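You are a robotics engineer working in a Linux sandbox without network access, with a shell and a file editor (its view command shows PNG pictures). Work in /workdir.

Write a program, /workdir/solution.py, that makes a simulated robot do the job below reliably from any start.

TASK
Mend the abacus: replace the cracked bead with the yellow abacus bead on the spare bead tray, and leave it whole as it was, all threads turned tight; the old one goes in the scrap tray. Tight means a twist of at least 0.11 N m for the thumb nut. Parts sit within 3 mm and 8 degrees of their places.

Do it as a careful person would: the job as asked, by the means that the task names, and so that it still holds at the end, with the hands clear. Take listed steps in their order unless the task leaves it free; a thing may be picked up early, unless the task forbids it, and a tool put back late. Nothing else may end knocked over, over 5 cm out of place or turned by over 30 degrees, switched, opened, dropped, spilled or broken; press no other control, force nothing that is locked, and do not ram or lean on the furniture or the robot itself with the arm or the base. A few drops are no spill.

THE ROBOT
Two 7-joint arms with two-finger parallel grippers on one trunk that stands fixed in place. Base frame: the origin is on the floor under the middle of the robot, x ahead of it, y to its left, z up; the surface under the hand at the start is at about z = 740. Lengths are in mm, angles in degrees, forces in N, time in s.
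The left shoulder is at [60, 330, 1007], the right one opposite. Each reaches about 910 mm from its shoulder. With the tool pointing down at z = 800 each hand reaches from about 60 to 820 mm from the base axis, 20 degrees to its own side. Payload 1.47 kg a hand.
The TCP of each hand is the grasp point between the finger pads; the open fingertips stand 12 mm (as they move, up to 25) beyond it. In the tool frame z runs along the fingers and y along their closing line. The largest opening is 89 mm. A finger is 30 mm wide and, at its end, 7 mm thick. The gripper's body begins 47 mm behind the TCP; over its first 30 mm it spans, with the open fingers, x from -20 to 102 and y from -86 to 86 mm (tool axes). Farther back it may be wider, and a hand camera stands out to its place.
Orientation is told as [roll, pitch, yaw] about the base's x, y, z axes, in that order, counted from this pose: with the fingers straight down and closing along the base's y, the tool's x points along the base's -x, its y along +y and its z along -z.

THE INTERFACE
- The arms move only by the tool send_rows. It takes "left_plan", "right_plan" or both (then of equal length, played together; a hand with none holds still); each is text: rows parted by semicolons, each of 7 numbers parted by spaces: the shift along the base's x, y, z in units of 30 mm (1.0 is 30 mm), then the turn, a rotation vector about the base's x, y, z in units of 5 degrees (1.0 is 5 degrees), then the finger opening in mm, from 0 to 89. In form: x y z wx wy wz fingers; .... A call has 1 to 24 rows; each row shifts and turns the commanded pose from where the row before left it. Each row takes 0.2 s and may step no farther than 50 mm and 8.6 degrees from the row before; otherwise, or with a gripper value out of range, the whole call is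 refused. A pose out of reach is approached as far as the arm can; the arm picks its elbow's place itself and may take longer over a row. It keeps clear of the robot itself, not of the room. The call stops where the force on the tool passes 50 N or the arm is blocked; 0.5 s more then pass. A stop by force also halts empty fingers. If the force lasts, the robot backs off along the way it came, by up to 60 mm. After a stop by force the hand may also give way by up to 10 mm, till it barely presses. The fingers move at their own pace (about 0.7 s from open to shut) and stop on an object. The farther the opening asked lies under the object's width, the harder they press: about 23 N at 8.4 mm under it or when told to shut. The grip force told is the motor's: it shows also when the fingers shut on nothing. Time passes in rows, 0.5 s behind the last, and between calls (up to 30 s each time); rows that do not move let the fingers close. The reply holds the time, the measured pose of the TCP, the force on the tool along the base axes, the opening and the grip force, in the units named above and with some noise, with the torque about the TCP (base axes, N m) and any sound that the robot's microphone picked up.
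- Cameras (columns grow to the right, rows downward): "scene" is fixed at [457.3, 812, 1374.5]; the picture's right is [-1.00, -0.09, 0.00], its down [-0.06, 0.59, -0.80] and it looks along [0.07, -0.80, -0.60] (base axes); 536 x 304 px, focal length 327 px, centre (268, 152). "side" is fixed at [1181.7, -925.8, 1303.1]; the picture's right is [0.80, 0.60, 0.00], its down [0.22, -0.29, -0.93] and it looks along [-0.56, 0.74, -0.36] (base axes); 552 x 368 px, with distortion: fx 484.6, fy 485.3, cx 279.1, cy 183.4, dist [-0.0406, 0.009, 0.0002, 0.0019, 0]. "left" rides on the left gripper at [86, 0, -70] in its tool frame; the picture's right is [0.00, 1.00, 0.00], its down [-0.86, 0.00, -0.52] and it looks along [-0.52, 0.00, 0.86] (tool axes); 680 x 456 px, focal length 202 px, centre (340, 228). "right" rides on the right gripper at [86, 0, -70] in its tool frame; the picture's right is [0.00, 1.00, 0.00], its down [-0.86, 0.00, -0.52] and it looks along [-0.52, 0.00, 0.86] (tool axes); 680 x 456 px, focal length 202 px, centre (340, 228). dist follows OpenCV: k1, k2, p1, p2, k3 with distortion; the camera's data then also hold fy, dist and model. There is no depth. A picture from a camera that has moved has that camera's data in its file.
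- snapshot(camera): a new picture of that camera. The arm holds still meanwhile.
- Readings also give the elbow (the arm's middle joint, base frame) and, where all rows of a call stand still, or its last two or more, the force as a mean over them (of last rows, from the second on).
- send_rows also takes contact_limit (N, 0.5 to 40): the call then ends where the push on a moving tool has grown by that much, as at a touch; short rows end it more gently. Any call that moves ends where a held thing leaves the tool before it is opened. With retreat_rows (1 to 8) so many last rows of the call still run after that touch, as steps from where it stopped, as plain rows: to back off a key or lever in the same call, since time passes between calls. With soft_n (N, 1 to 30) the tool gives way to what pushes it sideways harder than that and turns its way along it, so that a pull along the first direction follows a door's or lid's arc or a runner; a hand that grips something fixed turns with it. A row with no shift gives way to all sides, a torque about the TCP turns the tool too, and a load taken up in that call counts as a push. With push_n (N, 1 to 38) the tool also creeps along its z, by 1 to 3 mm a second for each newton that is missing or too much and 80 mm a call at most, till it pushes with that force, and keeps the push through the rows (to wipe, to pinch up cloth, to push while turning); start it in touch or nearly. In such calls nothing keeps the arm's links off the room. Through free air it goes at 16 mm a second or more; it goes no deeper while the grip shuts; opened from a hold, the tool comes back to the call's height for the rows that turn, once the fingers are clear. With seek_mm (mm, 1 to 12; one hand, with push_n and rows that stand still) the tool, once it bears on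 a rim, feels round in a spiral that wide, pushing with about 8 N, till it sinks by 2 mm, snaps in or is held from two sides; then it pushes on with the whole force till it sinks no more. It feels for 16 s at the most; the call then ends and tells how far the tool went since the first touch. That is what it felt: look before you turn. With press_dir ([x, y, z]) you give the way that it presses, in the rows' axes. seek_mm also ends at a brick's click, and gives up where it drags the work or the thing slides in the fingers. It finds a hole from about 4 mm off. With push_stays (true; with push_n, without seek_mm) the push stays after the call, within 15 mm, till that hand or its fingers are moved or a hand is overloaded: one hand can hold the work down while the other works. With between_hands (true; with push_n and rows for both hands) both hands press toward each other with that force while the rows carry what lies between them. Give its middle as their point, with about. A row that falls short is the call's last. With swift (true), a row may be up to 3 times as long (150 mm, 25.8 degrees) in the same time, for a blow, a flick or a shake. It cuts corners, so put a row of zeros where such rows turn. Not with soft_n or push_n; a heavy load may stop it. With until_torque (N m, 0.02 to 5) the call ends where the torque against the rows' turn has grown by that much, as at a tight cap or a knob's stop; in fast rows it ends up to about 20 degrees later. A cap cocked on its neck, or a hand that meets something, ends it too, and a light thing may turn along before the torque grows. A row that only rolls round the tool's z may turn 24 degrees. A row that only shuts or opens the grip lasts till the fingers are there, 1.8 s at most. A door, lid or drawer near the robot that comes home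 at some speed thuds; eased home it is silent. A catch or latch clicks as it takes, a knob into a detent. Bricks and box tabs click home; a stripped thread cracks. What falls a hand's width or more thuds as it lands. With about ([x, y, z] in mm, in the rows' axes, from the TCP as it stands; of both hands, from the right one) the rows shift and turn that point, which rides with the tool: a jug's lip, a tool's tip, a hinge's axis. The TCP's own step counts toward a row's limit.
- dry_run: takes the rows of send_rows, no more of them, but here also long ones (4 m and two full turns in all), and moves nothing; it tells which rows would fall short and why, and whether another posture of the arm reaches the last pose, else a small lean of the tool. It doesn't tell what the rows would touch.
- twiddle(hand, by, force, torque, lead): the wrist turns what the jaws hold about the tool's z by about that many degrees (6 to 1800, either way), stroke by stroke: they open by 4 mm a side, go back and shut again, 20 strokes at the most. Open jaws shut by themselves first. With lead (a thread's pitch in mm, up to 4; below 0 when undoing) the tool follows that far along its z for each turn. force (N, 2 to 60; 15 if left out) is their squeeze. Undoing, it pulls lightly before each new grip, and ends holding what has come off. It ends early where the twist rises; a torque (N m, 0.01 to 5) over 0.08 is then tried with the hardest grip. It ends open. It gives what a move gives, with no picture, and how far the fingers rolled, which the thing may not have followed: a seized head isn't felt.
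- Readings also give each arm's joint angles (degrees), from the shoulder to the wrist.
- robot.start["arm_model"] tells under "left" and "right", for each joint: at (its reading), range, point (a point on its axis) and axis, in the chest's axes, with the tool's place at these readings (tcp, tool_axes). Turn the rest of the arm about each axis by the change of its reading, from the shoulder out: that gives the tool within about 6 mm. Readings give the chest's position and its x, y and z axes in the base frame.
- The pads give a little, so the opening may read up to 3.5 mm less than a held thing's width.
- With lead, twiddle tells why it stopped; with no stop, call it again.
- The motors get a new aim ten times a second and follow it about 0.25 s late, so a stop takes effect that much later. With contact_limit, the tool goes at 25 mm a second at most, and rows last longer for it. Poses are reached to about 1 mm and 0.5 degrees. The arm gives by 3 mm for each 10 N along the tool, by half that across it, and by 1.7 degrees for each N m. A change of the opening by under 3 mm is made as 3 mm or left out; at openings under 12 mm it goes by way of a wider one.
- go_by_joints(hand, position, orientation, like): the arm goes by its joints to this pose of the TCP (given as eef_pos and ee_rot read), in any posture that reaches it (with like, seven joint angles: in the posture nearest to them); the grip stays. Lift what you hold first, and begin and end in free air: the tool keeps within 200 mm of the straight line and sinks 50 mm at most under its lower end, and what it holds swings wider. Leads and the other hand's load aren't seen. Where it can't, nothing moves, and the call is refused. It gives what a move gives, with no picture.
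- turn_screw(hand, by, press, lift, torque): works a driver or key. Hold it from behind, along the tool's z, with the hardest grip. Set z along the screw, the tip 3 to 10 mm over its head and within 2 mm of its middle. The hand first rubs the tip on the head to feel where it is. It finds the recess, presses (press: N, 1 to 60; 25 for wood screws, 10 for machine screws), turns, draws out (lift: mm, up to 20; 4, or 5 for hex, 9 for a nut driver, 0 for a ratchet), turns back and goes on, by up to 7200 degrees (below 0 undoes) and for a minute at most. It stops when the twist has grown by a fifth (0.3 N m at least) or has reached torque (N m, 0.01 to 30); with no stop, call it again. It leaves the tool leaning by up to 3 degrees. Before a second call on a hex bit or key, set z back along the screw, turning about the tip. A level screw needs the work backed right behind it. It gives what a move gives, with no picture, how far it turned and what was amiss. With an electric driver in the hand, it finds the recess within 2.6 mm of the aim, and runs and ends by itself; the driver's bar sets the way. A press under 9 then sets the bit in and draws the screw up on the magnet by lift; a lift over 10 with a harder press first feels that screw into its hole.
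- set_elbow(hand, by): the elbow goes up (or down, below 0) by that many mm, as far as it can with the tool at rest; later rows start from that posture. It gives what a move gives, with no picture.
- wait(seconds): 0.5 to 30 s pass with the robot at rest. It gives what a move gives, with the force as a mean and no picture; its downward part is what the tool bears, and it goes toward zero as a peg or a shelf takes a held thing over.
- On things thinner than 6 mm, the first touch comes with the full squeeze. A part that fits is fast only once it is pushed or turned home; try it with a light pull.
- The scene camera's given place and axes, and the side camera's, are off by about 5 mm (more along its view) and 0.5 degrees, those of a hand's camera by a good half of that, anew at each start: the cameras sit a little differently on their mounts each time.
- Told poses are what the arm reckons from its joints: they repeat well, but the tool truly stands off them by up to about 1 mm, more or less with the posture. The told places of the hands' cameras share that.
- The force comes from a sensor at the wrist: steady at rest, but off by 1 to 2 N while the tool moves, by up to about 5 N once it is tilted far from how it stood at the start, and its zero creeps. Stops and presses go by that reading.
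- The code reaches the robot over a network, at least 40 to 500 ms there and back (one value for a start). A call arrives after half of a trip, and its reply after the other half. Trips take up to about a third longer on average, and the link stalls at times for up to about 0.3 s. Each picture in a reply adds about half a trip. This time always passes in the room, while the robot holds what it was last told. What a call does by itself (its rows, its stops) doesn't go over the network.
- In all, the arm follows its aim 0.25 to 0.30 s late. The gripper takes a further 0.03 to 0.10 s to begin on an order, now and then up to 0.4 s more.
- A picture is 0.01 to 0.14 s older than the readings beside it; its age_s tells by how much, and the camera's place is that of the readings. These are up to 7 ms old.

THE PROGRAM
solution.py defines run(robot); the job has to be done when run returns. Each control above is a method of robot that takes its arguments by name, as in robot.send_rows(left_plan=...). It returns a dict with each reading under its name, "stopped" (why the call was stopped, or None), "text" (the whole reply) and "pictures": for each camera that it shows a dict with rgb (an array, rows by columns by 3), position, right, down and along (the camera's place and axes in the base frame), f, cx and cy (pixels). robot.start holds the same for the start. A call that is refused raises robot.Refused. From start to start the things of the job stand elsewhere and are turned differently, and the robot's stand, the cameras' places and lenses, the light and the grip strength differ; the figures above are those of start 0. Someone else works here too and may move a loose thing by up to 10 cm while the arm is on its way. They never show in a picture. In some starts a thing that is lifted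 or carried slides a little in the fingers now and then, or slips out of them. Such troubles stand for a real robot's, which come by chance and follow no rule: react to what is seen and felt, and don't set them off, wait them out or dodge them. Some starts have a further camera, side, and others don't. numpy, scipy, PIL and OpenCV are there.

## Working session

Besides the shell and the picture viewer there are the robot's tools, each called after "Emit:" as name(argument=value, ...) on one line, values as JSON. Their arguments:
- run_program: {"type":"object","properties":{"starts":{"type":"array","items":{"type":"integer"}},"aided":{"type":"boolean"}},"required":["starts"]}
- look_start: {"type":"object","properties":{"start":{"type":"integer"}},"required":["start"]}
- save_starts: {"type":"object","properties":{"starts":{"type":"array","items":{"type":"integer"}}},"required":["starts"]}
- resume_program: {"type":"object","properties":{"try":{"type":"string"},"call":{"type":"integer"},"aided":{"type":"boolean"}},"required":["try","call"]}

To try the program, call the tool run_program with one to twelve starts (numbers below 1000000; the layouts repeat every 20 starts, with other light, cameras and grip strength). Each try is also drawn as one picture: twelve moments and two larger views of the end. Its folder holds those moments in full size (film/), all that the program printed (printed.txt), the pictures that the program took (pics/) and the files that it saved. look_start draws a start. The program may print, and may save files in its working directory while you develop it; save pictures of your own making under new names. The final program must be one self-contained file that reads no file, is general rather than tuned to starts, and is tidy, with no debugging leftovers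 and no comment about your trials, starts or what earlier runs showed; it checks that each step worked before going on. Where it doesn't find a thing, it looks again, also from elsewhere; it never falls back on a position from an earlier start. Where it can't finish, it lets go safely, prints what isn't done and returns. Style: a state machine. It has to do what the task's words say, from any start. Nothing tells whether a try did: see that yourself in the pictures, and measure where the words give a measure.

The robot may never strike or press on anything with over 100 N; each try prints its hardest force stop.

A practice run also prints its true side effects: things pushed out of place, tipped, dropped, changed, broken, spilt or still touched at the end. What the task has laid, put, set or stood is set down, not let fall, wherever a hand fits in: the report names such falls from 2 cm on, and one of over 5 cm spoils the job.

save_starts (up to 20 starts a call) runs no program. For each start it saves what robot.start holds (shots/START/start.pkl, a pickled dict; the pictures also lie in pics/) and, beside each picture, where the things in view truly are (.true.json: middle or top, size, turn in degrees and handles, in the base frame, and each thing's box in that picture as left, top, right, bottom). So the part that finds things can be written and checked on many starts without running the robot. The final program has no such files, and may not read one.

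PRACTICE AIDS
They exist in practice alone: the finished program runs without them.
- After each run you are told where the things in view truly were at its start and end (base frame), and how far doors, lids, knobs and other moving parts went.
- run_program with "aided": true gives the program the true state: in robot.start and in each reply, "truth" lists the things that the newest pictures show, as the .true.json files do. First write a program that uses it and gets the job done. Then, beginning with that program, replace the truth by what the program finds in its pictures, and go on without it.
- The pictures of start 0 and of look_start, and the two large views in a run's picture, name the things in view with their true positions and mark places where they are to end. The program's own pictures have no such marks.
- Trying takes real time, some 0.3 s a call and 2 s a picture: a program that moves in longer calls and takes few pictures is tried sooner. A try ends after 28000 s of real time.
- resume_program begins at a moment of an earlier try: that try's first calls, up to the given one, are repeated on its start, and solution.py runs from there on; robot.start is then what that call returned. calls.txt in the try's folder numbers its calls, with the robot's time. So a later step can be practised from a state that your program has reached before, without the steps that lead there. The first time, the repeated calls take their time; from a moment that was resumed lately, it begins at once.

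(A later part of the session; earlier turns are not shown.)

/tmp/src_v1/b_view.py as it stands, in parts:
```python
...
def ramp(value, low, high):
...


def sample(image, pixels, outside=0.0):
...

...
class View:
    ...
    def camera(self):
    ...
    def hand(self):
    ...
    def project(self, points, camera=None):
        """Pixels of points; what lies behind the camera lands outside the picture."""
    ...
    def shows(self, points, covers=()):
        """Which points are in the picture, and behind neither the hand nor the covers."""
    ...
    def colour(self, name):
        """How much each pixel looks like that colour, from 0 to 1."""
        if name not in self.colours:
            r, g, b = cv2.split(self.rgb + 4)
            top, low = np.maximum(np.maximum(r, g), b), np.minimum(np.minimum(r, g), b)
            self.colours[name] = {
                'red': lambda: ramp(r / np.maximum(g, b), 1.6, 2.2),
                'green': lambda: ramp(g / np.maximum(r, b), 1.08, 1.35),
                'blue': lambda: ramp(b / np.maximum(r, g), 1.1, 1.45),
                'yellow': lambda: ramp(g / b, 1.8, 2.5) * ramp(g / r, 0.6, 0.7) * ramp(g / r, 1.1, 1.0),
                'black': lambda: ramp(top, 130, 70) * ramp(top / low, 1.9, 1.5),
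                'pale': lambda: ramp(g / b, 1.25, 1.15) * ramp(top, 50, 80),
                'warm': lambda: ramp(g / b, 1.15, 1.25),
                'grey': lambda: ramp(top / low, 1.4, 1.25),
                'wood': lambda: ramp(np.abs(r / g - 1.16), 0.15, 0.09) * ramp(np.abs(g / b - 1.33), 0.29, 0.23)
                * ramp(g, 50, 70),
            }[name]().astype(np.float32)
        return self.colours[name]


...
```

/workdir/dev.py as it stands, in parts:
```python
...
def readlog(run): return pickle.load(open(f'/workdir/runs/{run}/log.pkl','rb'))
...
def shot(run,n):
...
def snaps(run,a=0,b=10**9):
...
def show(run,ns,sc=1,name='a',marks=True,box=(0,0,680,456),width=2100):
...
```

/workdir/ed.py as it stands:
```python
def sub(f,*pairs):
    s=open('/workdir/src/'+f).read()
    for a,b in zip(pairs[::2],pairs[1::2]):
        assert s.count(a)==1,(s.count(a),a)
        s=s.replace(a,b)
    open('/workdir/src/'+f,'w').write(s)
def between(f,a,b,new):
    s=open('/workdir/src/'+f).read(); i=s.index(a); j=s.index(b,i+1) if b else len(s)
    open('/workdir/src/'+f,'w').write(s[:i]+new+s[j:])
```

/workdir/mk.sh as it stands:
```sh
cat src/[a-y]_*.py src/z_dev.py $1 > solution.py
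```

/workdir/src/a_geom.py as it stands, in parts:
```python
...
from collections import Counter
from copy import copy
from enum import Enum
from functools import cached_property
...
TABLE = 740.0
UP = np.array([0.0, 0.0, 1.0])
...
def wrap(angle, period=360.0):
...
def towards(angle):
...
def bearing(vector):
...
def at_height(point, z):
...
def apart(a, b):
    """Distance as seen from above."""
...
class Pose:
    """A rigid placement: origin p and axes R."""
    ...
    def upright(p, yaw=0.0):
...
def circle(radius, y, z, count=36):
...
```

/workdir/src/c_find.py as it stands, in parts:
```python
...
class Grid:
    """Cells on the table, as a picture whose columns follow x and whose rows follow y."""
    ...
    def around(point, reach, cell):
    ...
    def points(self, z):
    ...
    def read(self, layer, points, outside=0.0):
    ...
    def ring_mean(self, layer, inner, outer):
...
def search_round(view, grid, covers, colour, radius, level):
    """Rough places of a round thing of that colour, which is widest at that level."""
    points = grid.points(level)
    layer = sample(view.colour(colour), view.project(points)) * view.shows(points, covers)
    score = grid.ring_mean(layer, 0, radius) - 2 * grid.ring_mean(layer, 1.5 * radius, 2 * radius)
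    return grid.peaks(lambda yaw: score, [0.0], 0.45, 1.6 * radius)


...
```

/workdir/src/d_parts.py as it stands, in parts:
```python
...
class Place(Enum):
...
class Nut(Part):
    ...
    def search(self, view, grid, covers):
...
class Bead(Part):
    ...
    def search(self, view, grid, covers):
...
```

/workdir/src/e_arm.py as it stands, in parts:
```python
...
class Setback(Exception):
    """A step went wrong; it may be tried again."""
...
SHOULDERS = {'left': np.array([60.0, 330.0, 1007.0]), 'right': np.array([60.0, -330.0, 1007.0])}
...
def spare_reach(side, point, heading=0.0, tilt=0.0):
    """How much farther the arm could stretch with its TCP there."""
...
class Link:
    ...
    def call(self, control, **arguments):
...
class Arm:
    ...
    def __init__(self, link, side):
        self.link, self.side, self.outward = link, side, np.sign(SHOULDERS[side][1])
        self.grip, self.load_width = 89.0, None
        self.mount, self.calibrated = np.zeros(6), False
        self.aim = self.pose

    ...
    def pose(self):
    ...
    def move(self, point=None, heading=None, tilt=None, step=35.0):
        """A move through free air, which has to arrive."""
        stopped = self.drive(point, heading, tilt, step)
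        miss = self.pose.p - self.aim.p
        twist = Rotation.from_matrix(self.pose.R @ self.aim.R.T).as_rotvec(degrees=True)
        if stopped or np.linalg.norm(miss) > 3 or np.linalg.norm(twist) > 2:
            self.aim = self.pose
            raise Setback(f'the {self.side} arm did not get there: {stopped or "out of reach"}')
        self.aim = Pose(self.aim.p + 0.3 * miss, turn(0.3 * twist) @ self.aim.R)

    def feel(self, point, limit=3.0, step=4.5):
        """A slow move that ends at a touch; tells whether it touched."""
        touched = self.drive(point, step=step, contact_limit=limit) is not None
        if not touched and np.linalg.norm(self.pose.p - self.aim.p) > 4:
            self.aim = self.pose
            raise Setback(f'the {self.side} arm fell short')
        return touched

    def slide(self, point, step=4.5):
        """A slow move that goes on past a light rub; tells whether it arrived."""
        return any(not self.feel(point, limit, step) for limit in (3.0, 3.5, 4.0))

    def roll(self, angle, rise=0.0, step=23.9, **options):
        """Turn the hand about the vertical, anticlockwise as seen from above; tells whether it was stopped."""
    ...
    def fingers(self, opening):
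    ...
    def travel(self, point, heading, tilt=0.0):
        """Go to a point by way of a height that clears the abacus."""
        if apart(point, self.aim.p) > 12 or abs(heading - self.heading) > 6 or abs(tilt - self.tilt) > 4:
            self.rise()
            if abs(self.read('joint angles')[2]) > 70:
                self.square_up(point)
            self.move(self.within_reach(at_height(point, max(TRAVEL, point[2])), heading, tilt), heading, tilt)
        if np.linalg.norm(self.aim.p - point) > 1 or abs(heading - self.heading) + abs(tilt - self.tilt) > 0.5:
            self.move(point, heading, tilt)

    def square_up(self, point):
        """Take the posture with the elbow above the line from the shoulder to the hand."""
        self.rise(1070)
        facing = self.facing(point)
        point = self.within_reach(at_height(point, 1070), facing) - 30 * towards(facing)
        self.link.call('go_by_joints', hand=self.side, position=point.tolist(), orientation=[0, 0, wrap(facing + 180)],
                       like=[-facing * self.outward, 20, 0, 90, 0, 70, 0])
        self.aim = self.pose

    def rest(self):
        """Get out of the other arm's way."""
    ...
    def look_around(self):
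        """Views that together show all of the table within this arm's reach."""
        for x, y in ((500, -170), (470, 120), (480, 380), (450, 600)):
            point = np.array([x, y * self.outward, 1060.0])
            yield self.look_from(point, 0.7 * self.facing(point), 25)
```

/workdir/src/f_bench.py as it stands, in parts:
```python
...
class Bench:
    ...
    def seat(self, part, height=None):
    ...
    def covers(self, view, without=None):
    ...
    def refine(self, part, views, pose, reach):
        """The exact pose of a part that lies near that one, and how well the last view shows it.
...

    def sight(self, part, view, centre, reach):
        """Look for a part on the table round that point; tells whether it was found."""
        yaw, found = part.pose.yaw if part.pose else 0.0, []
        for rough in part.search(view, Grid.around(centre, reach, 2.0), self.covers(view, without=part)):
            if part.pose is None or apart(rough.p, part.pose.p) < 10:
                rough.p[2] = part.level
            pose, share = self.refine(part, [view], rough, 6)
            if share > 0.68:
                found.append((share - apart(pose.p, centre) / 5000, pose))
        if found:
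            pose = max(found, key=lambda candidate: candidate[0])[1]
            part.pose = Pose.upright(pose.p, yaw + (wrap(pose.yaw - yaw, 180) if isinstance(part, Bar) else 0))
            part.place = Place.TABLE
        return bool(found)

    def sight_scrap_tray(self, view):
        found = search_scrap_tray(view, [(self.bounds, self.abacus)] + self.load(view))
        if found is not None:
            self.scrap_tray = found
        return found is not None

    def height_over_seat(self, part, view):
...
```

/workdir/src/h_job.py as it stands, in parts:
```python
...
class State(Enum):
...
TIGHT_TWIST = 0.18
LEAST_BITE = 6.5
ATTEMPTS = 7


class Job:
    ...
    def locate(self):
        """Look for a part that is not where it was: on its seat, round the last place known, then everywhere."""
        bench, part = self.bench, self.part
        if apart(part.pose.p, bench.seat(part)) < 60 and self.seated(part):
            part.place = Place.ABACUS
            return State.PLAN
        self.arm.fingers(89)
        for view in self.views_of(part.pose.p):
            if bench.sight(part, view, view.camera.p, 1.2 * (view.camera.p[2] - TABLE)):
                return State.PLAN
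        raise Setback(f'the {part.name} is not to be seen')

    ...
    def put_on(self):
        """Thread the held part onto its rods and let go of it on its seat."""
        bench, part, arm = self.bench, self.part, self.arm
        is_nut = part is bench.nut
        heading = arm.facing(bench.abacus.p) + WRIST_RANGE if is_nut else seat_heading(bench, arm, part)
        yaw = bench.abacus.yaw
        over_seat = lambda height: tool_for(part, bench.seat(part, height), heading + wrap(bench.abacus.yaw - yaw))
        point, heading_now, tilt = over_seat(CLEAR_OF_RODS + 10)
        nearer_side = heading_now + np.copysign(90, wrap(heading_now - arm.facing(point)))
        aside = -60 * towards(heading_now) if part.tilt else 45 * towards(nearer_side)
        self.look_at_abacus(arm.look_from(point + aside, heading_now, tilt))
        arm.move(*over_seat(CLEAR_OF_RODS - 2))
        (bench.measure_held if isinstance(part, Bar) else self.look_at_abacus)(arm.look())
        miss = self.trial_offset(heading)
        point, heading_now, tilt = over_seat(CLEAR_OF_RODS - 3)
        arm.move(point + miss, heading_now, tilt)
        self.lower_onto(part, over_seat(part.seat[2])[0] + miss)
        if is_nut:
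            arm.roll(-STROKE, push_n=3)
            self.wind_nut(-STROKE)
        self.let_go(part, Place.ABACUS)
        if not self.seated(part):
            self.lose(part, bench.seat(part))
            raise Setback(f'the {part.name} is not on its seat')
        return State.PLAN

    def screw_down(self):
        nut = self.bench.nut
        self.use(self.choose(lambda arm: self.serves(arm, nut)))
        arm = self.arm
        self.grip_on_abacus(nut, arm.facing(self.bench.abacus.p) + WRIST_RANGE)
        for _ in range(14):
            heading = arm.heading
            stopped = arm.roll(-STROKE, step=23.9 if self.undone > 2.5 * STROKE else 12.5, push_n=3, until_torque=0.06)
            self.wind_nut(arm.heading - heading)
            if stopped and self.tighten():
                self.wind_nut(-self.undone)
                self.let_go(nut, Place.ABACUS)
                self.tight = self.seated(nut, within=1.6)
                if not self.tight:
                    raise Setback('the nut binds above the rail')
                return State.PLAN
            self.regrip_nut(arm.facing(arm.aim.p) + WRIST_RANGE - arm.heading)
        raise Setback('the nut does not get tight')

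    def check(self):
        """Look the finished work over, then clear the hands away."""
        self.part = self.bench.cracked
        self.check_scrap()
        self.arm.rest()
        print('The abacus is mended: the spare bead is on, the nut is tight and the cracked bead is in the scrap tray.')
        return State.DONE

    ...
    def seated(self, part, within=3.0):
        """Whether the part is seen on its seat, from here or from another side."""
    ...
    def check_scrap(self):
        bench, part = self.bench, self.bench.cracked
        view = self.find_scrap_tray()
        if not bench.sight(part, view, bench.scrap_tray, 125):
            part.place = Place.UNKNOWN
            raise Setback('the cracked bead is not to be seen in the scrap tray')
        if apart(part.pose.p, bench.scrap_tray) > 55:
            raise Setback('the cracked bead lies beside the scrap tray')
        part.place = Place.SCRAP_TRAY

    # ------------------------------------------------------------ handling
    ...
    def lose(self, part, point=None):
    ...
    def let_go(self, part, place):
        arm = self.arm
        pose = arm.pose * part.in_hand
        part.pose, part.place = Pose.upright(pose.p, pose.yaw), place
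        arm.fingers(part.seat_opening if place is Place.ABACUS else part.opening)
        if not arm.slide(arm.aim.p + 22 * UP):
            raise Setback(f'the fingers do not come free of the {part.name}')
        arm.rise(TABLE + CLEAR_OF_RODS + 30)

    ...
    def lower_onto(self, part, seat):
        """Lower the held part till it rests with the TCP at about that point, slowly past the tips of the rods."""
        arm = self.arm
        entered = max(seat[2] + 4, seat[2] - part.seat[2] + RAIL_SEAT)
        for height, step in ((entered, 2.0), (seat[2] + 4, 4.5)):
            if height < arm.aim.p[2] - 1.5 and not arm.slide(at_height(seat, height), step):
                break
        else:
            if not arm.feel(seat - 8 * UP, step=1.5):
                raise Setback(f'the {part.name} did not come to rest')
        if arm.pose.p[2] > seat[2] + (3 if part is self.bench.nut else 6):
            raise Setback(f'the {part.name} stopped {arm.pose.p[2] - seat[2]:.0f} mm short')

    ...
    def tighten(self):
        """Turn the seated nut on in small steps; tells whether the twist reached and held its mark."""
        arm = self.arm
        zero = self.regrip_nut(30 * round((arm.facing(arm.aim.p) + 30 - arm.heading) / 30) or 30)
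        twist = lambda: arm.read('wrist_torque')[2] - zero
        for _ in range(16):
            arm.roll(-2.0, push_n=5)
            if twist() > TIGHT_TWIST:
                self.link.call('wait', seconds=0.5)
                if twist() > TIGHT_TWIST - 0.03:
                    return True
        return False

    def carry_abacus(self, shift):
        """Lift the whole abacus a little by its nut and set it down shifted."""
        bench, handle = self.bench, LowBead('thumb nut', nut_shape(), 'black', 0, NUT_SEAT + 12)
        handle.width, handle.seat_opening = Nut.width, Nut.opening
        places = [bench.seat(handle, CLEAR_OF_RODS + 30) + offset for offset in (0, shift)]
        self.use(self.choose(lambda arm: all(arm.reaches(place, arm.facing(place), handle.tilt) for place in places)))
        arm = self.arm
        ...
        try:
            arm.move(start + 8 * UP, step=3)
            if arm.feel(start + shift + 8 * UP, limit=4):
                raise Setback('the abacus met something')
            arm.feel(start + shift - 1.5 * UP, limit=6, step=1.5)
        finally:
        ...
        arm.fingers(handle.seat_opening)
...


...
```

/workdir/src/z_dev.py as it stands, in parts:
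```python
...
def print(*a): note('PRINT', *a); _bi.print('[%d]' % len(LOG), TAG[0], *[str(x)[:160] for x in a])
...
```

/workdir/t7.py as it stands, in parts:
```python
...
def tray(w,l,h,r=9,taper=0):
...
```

```bash
cd /workdir && cat > held.py <<'E'
import sys,re,glob
for d in sorted(glob.glob(f'runs/{sys.argv[1]}*')):
    cur=''; out=[]; rows=[]
    def flush():
        if not out: return
        vs=[o for o in out if o!='SLIP']
        if 'SLIP' in out or (vs and (max(v[1] for v in vs)-min(v[1] for v in vs)>1.8 or max(v[0] for v in vs)-min(v[0] for v in vs)>2.5 or max(abs(v[2]) for v in vs)>2 or min(v[3] for v in vs)<9)):
            rows.append(cur+' '+' '.join(o if o=='SLIP' else '(%.0f %.0f r%.0f b%.0f)'%o[:4] for o in out)[:170])
    for l in open(d+'/notes.txt'):
        m=re.match(r'\[(\d+) (\d+)s\] +(.*)',l)
        if not m: continue
        t=m.group(3)
        if t.startswith('==') and any(k in t for k in('take_off','pick_up','unscrew')):
            flush(); cur=m.group(1)+' '+t[3:].split(' wall')[0].replace(' red bead','').replace('take_off','off').replace('pick_up','up').replace(' left','').replace(' right',''); out=[]
        if t.startswith('measure_held'):
            v=[float(x) for x in re.findall(r'-?\d+\.?\d*',t)]
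            out.append((v[0],v[2],v[3],v[6],v[7]))
        if 'slipped' in t: out.append('SLIP')
    flush(); print(d[-9:], ' | '.join(rows[:6]))
E
python3 held.py 012
```

```text
2_start40 383 up:top rail (-1 26 r-0 b12) (-1 28 r-0 b10) (-1 27 r-0 b10)
2_start41 369 up:top rail SLIP
2_start42 152 off:third (0 19 r0 b19) (0 11 r0 b26)
2_start43 
2_start44 
2_start46 344 up:first (-1 16 r0 b22) (-1 11 r0 b27) (-1 11 r0 b27) | 372 up:top rail (1 25 r0 b12) (1 28 r-0 b10) (1 28 r0 b9)
2_start47 402 up:thumb nut (0 26 r0 b24) (1 26 r0 b24) (2 26 r0 b24) (3 28 r0 b23) (2 27 r-0 b23) (2 27 r-0 b23) (1 26 r-0 b24)
2_start50 227 up:spare bead (-14 29 r0 b8) (-14 28 r0 b8) (-14 28 r0 b9)
2_start53 341 up:second (-0 16 r0 b22) (1 18 r-0 b20) (1 17 r0 b21)
2_start54 
2_start55 
2_start58 106 off:first (0 20 r0 b18) (0 14 r0 b23) | 176 off:beam (0 25 r0 b12) (1 28 r0 b9) | 200 off:cracked bead SLIP
```

```bash
cd /workdir && cat > t17.py <<'E'
from dev import *
# colours of yellow things and of wood
rows=[]; ims=[]
for run in sorted(os.path.basename(d) for d in glob.glob('runs/012_*')):
    L=readlog(run); ns=snaps(run)
    pick=[n for n in ns if L[n-1]['tag'].startswith('pick_up:spare')][:1]+[n for n in ns if L[n-1]['tag'].startswith('scrap')][1:2]
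    for n in pick:
        v,b=shot(run,n); p=b.spare if 'spare' in v.tag else b.cracked
        pts=p.pose(np.vstack([circle(r,0,z,24) for r,z in((9,18),(12,16),(15,14))])); px=v.project(pts); c=sample(v.rgb,px)+4
        y=sample(v.colour('yellow'),px)
        print(v.tag[:12],np.median(c,0).round(),'g/b',np.percentile(c[:,1]/c[:,2],[20,50,80]),'g/r',np.percentile(c[:,1]/c[:,0],[20,80]),'y %.2f'%y.mean())
E
python3 t17.py
```

```text
40/229 pick_ [231. 204.  86.] g/b [1.75 2.42 2.82] g/r [0.86 0.92] y 0.67
40/227 scrap [218. 183.  65.] g/b [2.4  2.69 3.06] g/r [0.82 0.85] y 0.91
41/228 pick_ [233. 204.  81.] g/b [2.1  2.48 2.77] g/r [0.86 0.89] y 0.75
41/226 scrap [210. 173.  62.] g/b [2.42 2.69 3.02] g/r [0.82 0.84] y 0.90
42/249 scrap [224. 205.  98.] g/b [1.65 1.99 2.24] g/r [0.9  0.94] y 0.35
43/254 pick_ [251. 208.  71.] g/b [2.57 2.85 3.44] g/r [0.82 0.84] y 0.96
43/252 scrap [218. 178.  61.] g/b [2.4  2.78 3.22] g/r [0.81 0.83] y 0.90
44/227 pick_ [227. 205.  92.] g/b [2.04 2.22 2.49] g/r [0.89 0.92] y 0.63
44/225 scrap [208. 180.  66.] g/b [2.31 2.55 2.98] g/r [0.83 0.9 ] y 0.87
46/231 pick_ [256. 214.  78.] g/b [2.24 2.78 3.11] g/r [0.83 0.85] y 0.85
46/229 scrap [236. 194.  69.] g/b [2.33 2.69 3.09] g/r [0.82 0.83] y 0.87
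47/231 pick_ [253. 210.  73.] g/b [2.47 2.84 3.36] g/r [0.83 0.84] y 0.94
47/229 scrap [219. 181.  67.] g/b [2.34 2.65 3.11] g/r [0.82 0.83] y 0.87
50/229 pick_ [244. 202.  72.] g/b [2.35 2.85 3.37] g/r [0.83 0.84] y 0.84
50/227 scrap [213. 174.  58.] g/b [2.52 2.9  3.27] g/r [0.81 0.82] y 0.94
53/253 pick_ [253. 209.  76.] g/b [2.38 2.72 3.32] g/r [0.82 0.83] y 0.87
53/247 scrap [255. 213.  74.] g/b [2.26 2.72 3.29] g/r [0.83 0.87] y 0.85
54/230 scrap [222. 200.  84.] g/b [1.89 2.2  2.47] g/r [0.87 0.94] y 0.55
55/250 pick_ [246. 208.  82.] g/b [2.12 2.61 3.12] g/r [0.84 0.86] y 0.81
55/248 scrap [235. 198.  75.] g/b [2.2  2.54 3.  ] g/r [0.84 0.88] y 0.79
58/243 scrap [244. 202.  73.] g/b [2.37 2.69 3.03] g/r [0.82 0.84] y 0.90
```

```bash
cd /workdir && python3 - <<'E'
from ed import *
sub('src/b_view.py',"'yellow': lambda: ramp(g / b, 1.8, 2.5) * ramp(g / r, 0.6, 0.7) * ramp(g / r, 1.1, 1.0),","'yellow': lambda: ramp(g * g / (r * b), 1.4, 1.8) * ramp(g / r, 0.6, 0.7) * ramp(g / r, 1.1, 1.0),")
E
cat > t18.py <<'E'
from dev import *
ims=[]; t0=time.time()
for run in sorted(os.path.basename(d) for d in glob.glob('runs/012_*')+glob.glob('runs/011_*')):
    L=readlog(run); ns=[n for n in snaps(run,0,50) if L[n-1]['tag'].startswith(('survey','unscrew'))][:18]
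    T=[t for k in L[:30] for t in k['reply'].get('truth',[]) if t['name']=='yellow abacus bead' and t['centre'][2]<760]
    true=np.array(T[0]['centre']); out=[]
    for n in ns:
        v,b=shot(run,n); p=b.spare; p.pose=None; p.place=Place.UNKNOWN
        g=Grid.around(v.camera.p,1.2*(v.camera.p[2]-TABLE),2.0); cov=b.covers(v,without=p)
        vis=v.shows(true+circle(20,0,0,8),cov).all() and np.abs(true-v.camera.p)[:2].max()<1.2*(v.camera.p[2]-TABLE)-25; hit=False
        for r in p.search(v,g,cov):
            r.p[2]=744; pose,s=b.refine(p,[v],r,6)
            ring=pose(np.vstack([circle(q,0,0,24) for q in(26,30,34)])); ok=v.shows(ring,cov); px=v.project(ring[ok])
            pale=sample(v.colour('pale'),px).mean(); blk=sample(v.colour('black'),px).mean()
            red=sample(v.colour('red'),v.project(pose(np.vstack([circle(q,0,14,12) for q in(4,7,10)])))).mean()
            if apart(pose.p,true)<10: hit=True; out.append('T%.2f/%.1f'%(s,pale))
            else:
                out.append('F(%d %.0f,%.0f s%.2f pale%.1f blk%.1f red%.1f)'%(n,*pose.p[:2],s,pale,blk,red))
        if vis and not hit: out.append('MISS%d'%n)
    print(run[2:],' '.join(out)[:330])
E
python3 t18.py
```

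```text
1_start40 T1.00/0.9 T1.00/1.0 F(21 760,811 s0.46 pale0.4 blk0.1 red0.3) F(21 760,752 s0.43 pale0.5 blk0.2 red0.3) T1.00/0.9
1_start41 T1.00/0.8 T1.00/0.8 T1.00/0.9 T1.00/1.0 F(21 804,815 s0.50 pale0.4 blk0.1 red0.3) T0.90/0.9 T1.00/0.8
1_start42 T1.00/0.8 T1.00/0.9 T1.00/0.9 T0.89/1.0 F(19 756,587 s0.59 pale0.5 blk0.3 red0.3) T1.00/1.0 F(21 756,713 s0.43 pale0.5 blk0.1 red0.3) T1.00/0.8 F(23 754,582 s0.32 pale0.5 blk0.2 red0.4) F(23 764,654 s0.27 pale0.5 blk0.1 red0.5) T1.00/0.8 T1.00/0.8
1_start43 T1.00/0.8 F(11 1139,50 s0.67 pale0.1 blk0.8 red0.0) T0.94/0.9 T1.00/0.9 T1.00/1.0 F(22 767,745 s0.46 pale0.4 blk0.1 red0.6) F(22 753,813 s0.46 pale0.4 blk0.1 red0.3) F(22 765,682 s0.43 pale0.5 blk0.2 red0.6) T1.00/0.9 F(24 763,682 s0.45 pale0.6 blk0.2 red0.4)
1_start44 T1.00/0.9 F(17 1035,61 s0.76 pale0.1 blk0.8 red0.0) T1.00/0.9 T0.89/1.0 T1.00/0.9 T1.00/0.9
1_start46 T0.95/0.9 T1.00/0.9 T1.00/1.0 F(23 769,731 s0.43 pale0.5 blk0.2 red0.5) F(23 770,854 s0.43 pale0.4 blk0.1 red0.5) F(23 770,793 s0.43 pale0.4 blk0.1 red0.5) T0.90/1.0 F(25 756,864 s0.39 pale0.5 blk0.1 red0.3) T1.00/0.9 T1.00/0.9
1_start47 T1.00/0.8 T0.97/0.8 T0.89/1.0 F(20 705,591 s0.57 pale0.6 blk0.3 red0.3) T1.00/1.0 F(22 718,706 s0.36 pale0.4 blk0.1 red0.6) F(22 705,655 s0.43 pale0.5 blk0.1 red0.3) T1.00/0.9 F(24 706,596 s0.35 pale0.5 blk0.1 red0.4) T0.97/0.8 T1.00/0.8
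1_start50 T1.00/0.8 F(18 1036,60 s0.71 pale0.0 blk0.7 red0.0) T0.89/0.9 T1.00/1.0 F(22 657,810 s0.41 pale0.4 blk0.1 red0.2) F(22 657,752 s0.45 pale0.5 blk0.1 red0.2) F(22 656,690 s0.43 pale0.5 blk0.1 red0.2) T0.95/0.9 T1.00/0.8
1_start53 T1.00/0.8 T1.00/0.8 T0.94/0.8 T1.00/0.8 T0.95/0.9 T0.95/1.0 F(22 816,754 s0.42 pale0.4 blk0.1 red0.5) F(22 804,703 s0.48 pale0.4 blk0.2 red0.3) F(22 806,645 s0.43 pale0.5 blk0.2 red0.2) T1.00/0.9 F(24 805,633 s0.36 pale0.5 blk0.2 red0.4) F(24 814,695 s0.35 pale0.5 blk0.1 red0.5) T1.00/0.9 T1.00/0.8 T1.00/0.8 T0.81/1.0 T1.00/0.8
1_start54 T1.00/0.8 F(18 981,-43 s0.78 pale0.1 blk0.8 red0.0) F(20 605,589 s0.65 pale0.6 blk0.2 red0.2) F(22 879,634 s0.26 pale0.4 blk0.2 red0.0) F(22 605,713 s0.43 pale0.5 blk0.1 red0.2) T0.89/0.9 T1.00/0.8 T1.00/0.8
2_start40 T1.00/0.9 T1.00/1.0 F(21 773,803 s0.46 pale0.4 blk0.1 red0.6) F(21 760,751 s0.48 pale0.4 blk0.2 red0.3) T1.00/0.9
2_start41 T1.00/0.8 T1.00/0.8 T1.00/0.9 T1.00/1.0 F(20 803,814 s0.48 pale0.3 blk0.1 red0.3) T0.85/0.9 T0.96/0.8
2_start42 T1.00/0.8 T1.00/0.9 T1.00/0.9 T0.90/1.0 F(19 755,587 s0.64 pale0.5 blk0.2 red0.3) T1.00/1.0 F(21 756,714 s0.43 pale0.5 blk0.2 red0.3) F(21 756,653 s0.39 pale0.5 blk0.2 red0.3) T0.95/0.8 F(23 753,582 s0.36 pale0.5 blk0.3 red0.4) F(23 763,656 s0.36 pale0.5 blk0.1 red0.4) T1.00/0.8 T1.00/0.8 T1.00/0.8
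2_start43 T0.96/0.8 F(11 1138,50 s0.75 pale0.1 blk0.8 red0.0) T1.00/0.9 T1.00/0.9 T1.00/1.0 F(22 753,754 s0.46 pale0.4 blk0.2 red0.3) F(22 766,806 s0.48 pale0.4 blk0.1 red0.6) F(22 766,683 s0.42 pale0.5 blk0.2 red0.5) T1.00/0.9 F(24 762,682 s0.43 pale0.6 blk0.2 red0.5)
2_start44 T1.00/0.9 T0.89/0.9 MISS21 T0.79/1.0 T1.00/0.9 T1.00/0.9 T1.00/0.9
2_start46 T0.92/0.9 T1.00/0.9 T1.00/1.0 F(23 755,862 s0.46 pale0.4 blk0.1 red0.3) F(23 767,794 s0.42 pale0.4 blk0.1 red0.5) F(23 767,732 s0.43 pale0.5 blk0.2 red0.5) T0.90/0.9 F(25 758,867 s0.39 pale0.6 blk0.1 red0.3) T1.00/0.9 T1.00/0.9 T1.00/0.8
2_start47 T1.00/0.8 T0.95/0.8 T0.95/1.0 F(20 705,590 s0.62 pale0.6 blk0.3 red0.3) T1.00/1.0 F(22 705,715 s0.45 pale0.5 blk0.1 red0.3) F(22 704,654 s0.45 pale0.5 blk0.1 red0.3) T1.00/0.9 F(24 714,583 s0.38 pale0.5 blk0.2 red0.5) T1.00/0.8 T1.00/0.8
2_start50 T0.97/0.8 F(18 1036,59 s0.62 pale0.0 blk0.7 red0.0) T1.00/0.9 T1.00/1.0 F(22 658,811 s0.43 pale0.5 blk0.1 red0.2) F(22 658,751 s0.45 pale0.5 blk0.1 red0.2) F(22 658,691 s0.45 pale0.5 blk0.1 red0.2) T0.89/0.9 T1.00/0.8
2_start53 T1.00/0.8 T1.00/0.8 T0.90/0.8 T1.00/0.8 T1.00/0.9 T0.95/1.0 F(22 803,704 s0.46 pale0.5 blk0.2 red0.3) F(22 803,763 s0.42 pale0.4 blk0.2 red0.3) F(22 804,644 s0.39 pale0.4 blk0.2 red0.3) T1.00/0.9 F(24 806,647 s0.39 pale0.4 blk0.2 red0.5) F(24 805,707 s0.35 pale0.5 blk0.2 red0.4) F(24 806,769 s0.48 pale0.6 blk0.3 red0.3) T1.00/0.
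2_start54 T1.00/0.8 F(18 981,-42 s0.74 pale0.1 blk0.8 red0.0) F(20 606,590 s0.60 pale0.5 blk0.2 red0.2) F(22 606,715 s0.38 pale0.5 blk0.1 red0.2) T0.89/0.9 F(24 881,618 s0.35 pale0.3 blk0.2 red0.0) F(24 613,582 s0.37 pale0.6 blk0.2 red0.4) T1.00/0.8 T1.00/0.8
2_start55 T1.00/0.9 T1.00/0.9 T1.00/0.8 T1.00/1.0 F(21 757,540 s0.48 pale0.5 blk0.2 red0.3) F(21 757,601 s0.48 pale0.4 blk0.2 red0.3) T1.00/0.9 F(23 757,665 s0.48 pale0.5 blk0.1 red0.4) T1.00/0.8 F(25 756,534 s0.36 pale0.5 blk0.3 red0.5) F(25 758,594 s0.36 pale0.4 blk0.2 red0.5) T0.83/1.0 T0.94/0.9 T0.89/1.0 F(41 755,537 s0.67 pale0.8 blk
2_start58 F(18 983,-45 s0.71 pale0.0 blk0.8 red0.0) F(20 608,589 s0.62 pale0.6 blk0.3 red0.3) F(22 607,713 s0.43 pale0.6 blk0.1 red0.2) F(22 608,653 s0.43 pale0.6 blk0.1 red0.2) F(24 616,582 s0.35 pale0.6 blk0.2 red0.4)Traceback (most recent call last):
  File "<stdin>", line 2, in <module>
  File "/workdir/ed.py", line 2, in sub
    s=open('/workdir/src/'+f).read()
      ~~~~^^^^^^^^^^^^^^^^^^^
FileNotFoundError: [Errno 2] No such file or directory: '/workdir/src/src/b_view.py'
```

```bash
cd /workdir && cat ed.py; python3 - <<'E'
from dev import *
show('012_start58',[20,22],1,marks=True,width=1400)
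v,b=shot('012_start58',22); print(v.project(np.array([444,282,753.])), v.shows(np.array([[444,282,753.]]),b.covers(v)), v.shows(np.array([[444,282,753.]])))
v,b=shot('012_start58',20); print(v.project(np.array([444,282,753.])), v.shows(np.array([[444,282,753.]]),b.covers(v)), v.shows(np.array([[444,282,753.]])))
E
```

```text
def sub(f,*pairs):
    s=open('/workdir/src/'+f).read()
    for a,b in zip(pairs[::2],pairs[1::2]):
        assert s.count(a)==1,(s.count(a),a)
        s=s.replace(a,b)
    open('/workdir/src/'+f,'w').write(s)
def between(f,a,b,new):
    s=open('/workdir/src/'+f).read(); i=s.index(a); j=s.index(b,i+1) if b else len(s)
    open('/workdir/src/'+f,'w').write(s[:i]+new+s[j:])
[387.1  250.45] [False] [False]
[269.3  267.27] [False] [False]
```

View /workdir/v/a.png

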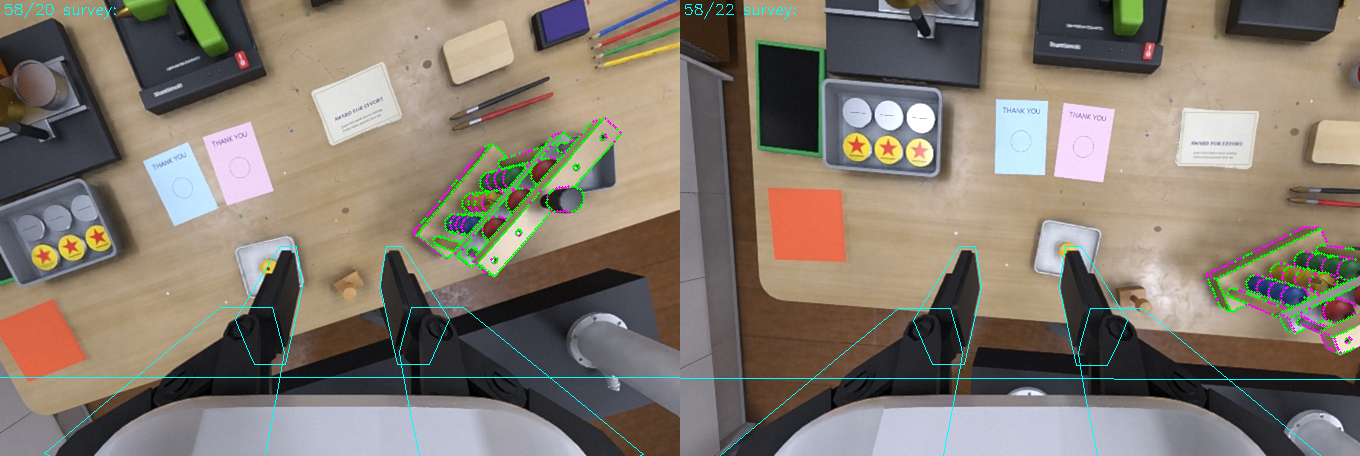

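```bash
cd /workdir && cp -r src /tmp/src_v2 && python3 - <<'E'
from ed import *
sub('b_view.py',"'yellow': lambda: ramp(g / b, 1.8, 2.5) * ramp(g / r, 0.6, 0.7) * ramp(g / r, 1.1, 1.0),","'yellow': lambda: ramp(g * g / (r * b), 1.4, 1.8) * ramp(g / r, 0.6, 0.7) * ramp(g / r, 1.1, 1.0),")
sub('c_find.py','''    points = grid.points(level)
    layer = sample(view.colour(colour), view.project(points)) * view.shows(points, covers)
    score = grid.ring_mean(layer, 0, radius) - 2 * grid.ring_mean(layer, 1.5 * radius, 2 * radius)
''','''    points = grid.points(level)
    pixels, shown = view.project(points), view.shows(points, covers)
    layer, red = (sample(view.colour(name), pixels) * shown for name in (colour, 'red'))
    score = grid.ring_mean(layer - 3 * red * (colour != 'red'), 0, radius) - 2 * grid.ring_mean(layer, 1.5 * radius, 2 * radius)
''')
sub('e_arm.py','''        self.mount, self.calibrated = np.zeros(6), False
''','''        self.mount, self.calibrated, self.rounds = np.zeros(6), False, 0
''',
'np.linalg.norm(miss) > 3 or np.linalg.norm(twist) > 2:','np.linalg.norm(miss) > 6 or np.linalg.norm(twist) > 3:',
'np.linalg.norm(self.pose.p - self.aim.p) > 4:','np.linalg.norm(self.pose.p - self.aim.p) > 6:',
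'''    def slide(self, point, step=4.5):
        """A slow move that goes on past a light rub; tells whether it arrived."""
        return any(not self.feel(point, limit, step) for limit in (3.0, 3.5, 4.0))
''','''    def slide(self, point, step=4.5, most=4.0):
        """A slow move that goes on past a light rub; tells whether it arrived."""
        return any(not self.feel(point, limit, step) for limit in np.linspace(3.0, most, 3))
''',
'''            if abs(self.read('joint angles')[2]) > 70:
                self.square_up(point)
''','''            joints = np.abs(self.read('joint angles'))
            if joints[2] > 70 and joints[6] < 100:
                self.square_up(point)
''',
'''        """Take the posture with the elbow above the line from the shoulder to the hand."""''',
'''        """Take the posture with the elbow above the line from the shoulder to the hand, if there is a way to it."""''',
'''        self.link.call('go_by_joints', hand=self.side, position=point.tolist(), orientation=[0, 0, wrap(facing + 180)],
                       like=[-facing * self.outward, 20, 0, 90, 0, 70, 0])
        self.aim = self.pose
''','''        for ahead in (0, -30, -60):
            with suppress(Setback):
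                self.link.call('go_by_joints', hand=self.side, position=(point + ahead * towards(facing)).tolist(),
                               orientation=[0, 0, wrap(facing + 180)], like=[-facing * self.outward, 20, 0, 90, 0, 70, 0])
                self.aim = self.pose
                return
''',
'''        """Views that together show all of the table within this arm's reach."""
        for x, y in ((500, -170), (470, 120), (480, 380), (450, 600)):
            point = np.array([x, y * self.outward, 1060.0])
''','''        """Views that together show all of the table within this arm's reach, each round from other places."""
        ahead, aside = [(0, 0), (90, -70), (-20, 90)][self.rounds % 3]
        self.rounds += 1
        for x, y in ((450, -170), (410, 120), (430, 380), (410, 600)):
            point = np.array([x + ahead, (y + aside) * self.outward, 1060.0])
''')
sub('a_geom.py','from copy import copy\n','from contextlib import suppress\nfrom copy import copy\n')
between('f_bench.py','    def sight(self','    def sight_scrap_tray','''    def sight(self, part, view, centre, reach):
        """Look for a part round that point; tells whether it was found.  The spare is first known by its white tray."""
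        yaw, covers, found = part.pose.yaw if part.pose else 0.0, self.covers(view, without=part), []
        for rough in part.search(view, Grid.around(centre, reach, 2.0), covers):
            if part.pose is None or apart(rough.p, part.pose.p) < 10:
                rough.p[2] = part.level
            pose, share = self.refine(part, [view], rough, 6)
            ground = pose(circle(29, 0, 0))
            white = sample(view.colour('pale'), view.project(ground[view.shows(ground, covers)]))
            near = any(spare_reach(side, pose.p + 30 * UP, bearing(pose.p - shoulder), 35) > 0
                       for side, shoulder in SHOULDERS.items())
            if near and (share > 0.68 if part.pose else share > 0.75 and white.sum() > 0.65 * max(len(white), 12)):
                found.append((share - apart(pose.p, centre) / 5000, pose))
        if found:
            pose = max(found, key=lambda candidate: candidate[0])[1]
            part.pose = Pose.upright(pose.p, yaw + (wrap(pose.yaw - yaw, 180) if isinstance(part, Bar) else 0))
            scrapped = part is self.cracked and apart(pose.p, self.scrap_tray) < 55
            part.place = Place.SCRAP_TRAY if scrapped else Place.TABLE
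        return bool(found)

''')
sub('h_job.py',
'''        if apart(part.pose.p, bench.seat(part)) < 60 and self.seated(part):''',
'''        vacant = part is not bench.cracked or bench.spare.place is not Place.ABACUS
        if vacant and apart(part.pose.p, bench.seat(part)) < 120 and self.seated(part):''',
'''        self.let_go(part, Place.ABACUS)
        if not self.seated(part):
            self.lose(part, bench.seat(part))
            raise Setback(f'the {part.name} is not on its seat')
        return State.PLAN
''','''        self.let_go(part, Place.ABACUS)
        self.lose(part, bench.seat(part))
        if not self.seated(part):
            raise Setback(f'the {part.name} is not on its seat')
        part.place = Place.ABACUS
        return State.PLAN
''',
'until_torque=0.06','until_torque=0.08',
'''        self.part = self.bench.cracked
        self.check_scrap()
        self.arm.rest()
''','''        self.part = self.bench.cracked
        self.check_scrap()
        self.arm.rest()
''',
'''        if apart(part.pose.p, bench.scrap_tray) > 55:
            raise Setback('the cracked bead lies beside the scrap tray')
        part.place = Place.SCRAP_TRAY
''','''        if part.place is not Place.SCRAP_TRAY:
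            raise Setback('the cracked bead lies beside the scrap tray')
''',
'''        arm.fingers(part.seat_opening if place is Place.ABACUS else part.opening)
''','''        arm.fingers(part.seat_opening if place is Place.ABACUS else part.opening)
        arm.aim = Pose(arm.pose.p, arm.aim.R)
''',
'''            if height < arm.aim.p[2] - 1.5 and not arm.slide(at_height(seat, height), step):
                break
        else:
            if not arm.feel(seat - 8 * UP, step=1.5):
                raise Setback(f'the {part.name} did not come to rest')
        if arm.pose.p[2] > seat[2] + (3 if part is self.bench.nut else 6):
''','''            if height < arm.aim.p[2] - 1.5 and not arm.slide(at_height(seat, height), step, LEAD_IN_PUSH):
                break
        else:
            for limit in (3.0, LEAD_IN_PUSH):
                if arm.pose.p[2] > seat[2] + 1.5 and not arm.feel(seat - 8 * UP, limit, 1.5):
                    raise Setback(f'the {part.name} did not come to rest')
        if arm.pose.p[2] > seat[2] + (4.5 if part is self.bench.nut else 6):
''',
'LEAST_BITE = 6.5\n','LEAST_BITE = 6.5\nLEAD_IN_PUSH = 7.5\n',
'''        for _ in range(16):
            arm.roll(-2.0, push_n=5)
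            if twist() > TIGHT_TWIST:
''','''        for count in range(16):
            arm.roll(-2.0, push_n=5)
            if count == 3 and twist() < 0.05:
                break
            if twist() > TIGHT_TWIST:
''',
'''            arm.move(start + 8 * UP, step=3)
            if arm.feel(start + shift + 8 * UP, limit=4):
''','''            arm.move(start + 10 * UP, step=3)
            if arm.feel(start + shift + 10 * UP, limit=4):
''')
E
python3 t18.py | cut -c1-260 | grep "F(\|MISS"; sed -n '/== fetch_closer/,/== unscrew/p' runs/012_start43/notes.txt | cut -c1-120;  sed -n '/== put_back/,/== check/p' runs/012_start43/notes.txt | cut -c1-120
```

```text
1_start43 T1.00/0.8 F(11 1139,50 s0.67 pale0.1 blk0.8 red0.0) T0.94/0.9 T1.00/0.9 T1.00/1.0 T1.00/0.9
1_start44 T1.00/0.9 F(17 1035,61 s0.76 pale0.1 blk0.8 red0.0) T1.00/0.9 T1.00/1.0 T1.00/0.9 T1.00/0.9 T1.00/0.9
1_start50 T1.00/0.8 F(18 1036,60 s0.75 pale0.0 blk0.7 red0.0) T0.89/0.9 T1.00/1.0 T1.00/0.9 T1.00/0.8
1_start54 T1.00/0.8 F(18 981,-43 s0.74 pale0.1 blk0.8 red0.0) F(22 885,619 s0.37 pale0.3 blk0.2 red0.0) T1.00/0.9 T1.00/0.8 T1.00/0.8
2_start43 T0.96/0.8 F(11 1138,50 s0.75 pale0.1 blk0.8 red0.0) T1.00/0.9 T1.00/0.9 T1.00/1.0 T1.00/0.9
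2_start50 T0.97/0.8 F(18 1037,59 s0.75 pale0.0 blk0.7 red0.0) T1.00/0.9 T1.00/1.0 T1.00/0.9 T1.00/0.8
2_start54 T1.00/0.8 F(18 981,-42 s0.74 pale0.1 blk0.8 red0.0) T1.00/1.0 F(22 880,633 s0.50 pale0.6 blk0.3 red0.0) T1.00/0.9 F(24 881,617 s0.30 pale0.3 blk0.2 red0.0) T1.00/0.8 T1.00/0.8
2_start55 T1.00/0.9 T1.00/0.9 T1.00/0.8 T1.00/1.0 T1.00/0.9 T1.00/0.8 T0.83/1.0 T0.94/0.9 T0.89/1.0 F(41 756,536 s0.50 pale0.8 blk0.2 red0.3) T1.00/0.9
2_start58 F(18 983,-45 s0.67 pale0.0 blk0.8 red0.0) F(24 882,614 s0.40 pale0.5 blk0.2 red0.0)
[24 44s] == fetch_closer:thumb nut left wall 60
[27 49s]    measure_abacus True [718.6  98.7 739.6] -3.1 s0.85
[29 51s]    measure_abacus True [718.7  98.9 739.1] -3.1 s0.87
[31 54s]    feel False to [714.4 100.4 951.1] at [714.1  99.9 950.9] F[-0.1  0.   0.2]
[32 54s]    measure_abacus True [718.9  98.5 739.4] -3.1 s0.88
[34 57s] PRINT fetch_closer: the left arm did not get there: out of reach
[34 57s] == recover:thumb nut left wall 100
[36 60s] == fetch_closer:thumb nut left wall 111
[38 61s]    measure_abacus True [721.5  97.3 739.6] -3.3 s0.86
[40 63s]    measure_abacus True [721.4  96.6 739.8] -3.3 s0.87
[42 66s]    feel False to [717.   98.1 951.8] at [717.1  98.7 951.8] F[-0.1  0.1  0.1]
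[43 66s]    measure_abacus True [721.2  96.6 739.2] -3.4 s0.88
[46 72s]    feel False to [677.  106.1 959.8] at [676.6 106.1 960.2] F[ 0.   0.2 -6.6]
[47 74s]    feel False to [677.  106.1 950.3] at [676.8 105.7 952.2] F[ 0.1 -0.6 -4.9]
[49 77s]    feel False to [677.  106.1 975.3] at [677.1 106.3 976.7] F[0.  0.2 0. ]
[50 77s]    measure_abacus True [682.4 104.7 739.3] -3.4 s0.90
[50 77s] == unscrew:thumb nut left wall 214
[567 858s] == put_back:thumb nut left wall 3056
[569 861s]    measure_abacus True [686.7 106.2 739.6] -3.4 s0.88
[571 862s]    measure_abacus True [686.5 106.4 739.3] -3.4 s0.88
[573 866s]    feel False to [682.2 107.9 951.3] at [681.9 107.7 950.2] F[-0.7  0.3  0. ]
[574 866s]    measure_abacus True [686.6 106.1 739.4] -3.4 s0.85
[576 869s] PRINT put_back: the left arm did not get there: out of reach
[576 869s] == recover:thumb nut left wall 3090
[578 872s]    feel False to [681.8 107.7 962. ] at [682.  107.8 965.6] F[-0.8  0.2 -0.2]
[579 872s] == put_back:thumb nut left wall 3105
[581 874s]    measure_abacus True [687.2 107.  739.8] -3.5 s0.87
[583 876s]    measure_abacus True [686.1 107.1 739.2] -3.6 s0.87
[585 879s]    feel False to [681.7 108.6 951.2] at [681.6 108.6 951.6] F[-0.8  0.1  0.1]
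[586 879s]    measure_abacus True [686.8 106.8 739.4] -3.5 s0.87
[589 885s]    feel False to [722.5 101.6 959.2] at [722.9 101.9 960.3] F[-0.6  0.1 -6.3]
[590 887s]    feel False to [722.5 101.6 949.7] at [722.5 101.4 952.6] F[-1.5 -0.7 -3. ]
[592 891s]    feel False to [722.5 101.6 974.7] at [722.3 101.6 975.7] F[-0.8  0.1  0.2]
[593 891s]    measure_abacus True [727.9  99.7 739.4] -3.3 s0.88
[593 891s] == check:thumb nut left wall 3213
```

```bash
cd /workdir && python3 - <<'E'
from ed import *
sub('h_job.py',"arm.feel(start + shift - 1.5 * UP, limit=6, step=1.5)","arm.feel(start + shift - 6 * UP, limit=5.5, step=1.5)")
E
sh mk.sh x0.py && python3 -c "import solution; print('ok')"
```

```text
ok
```

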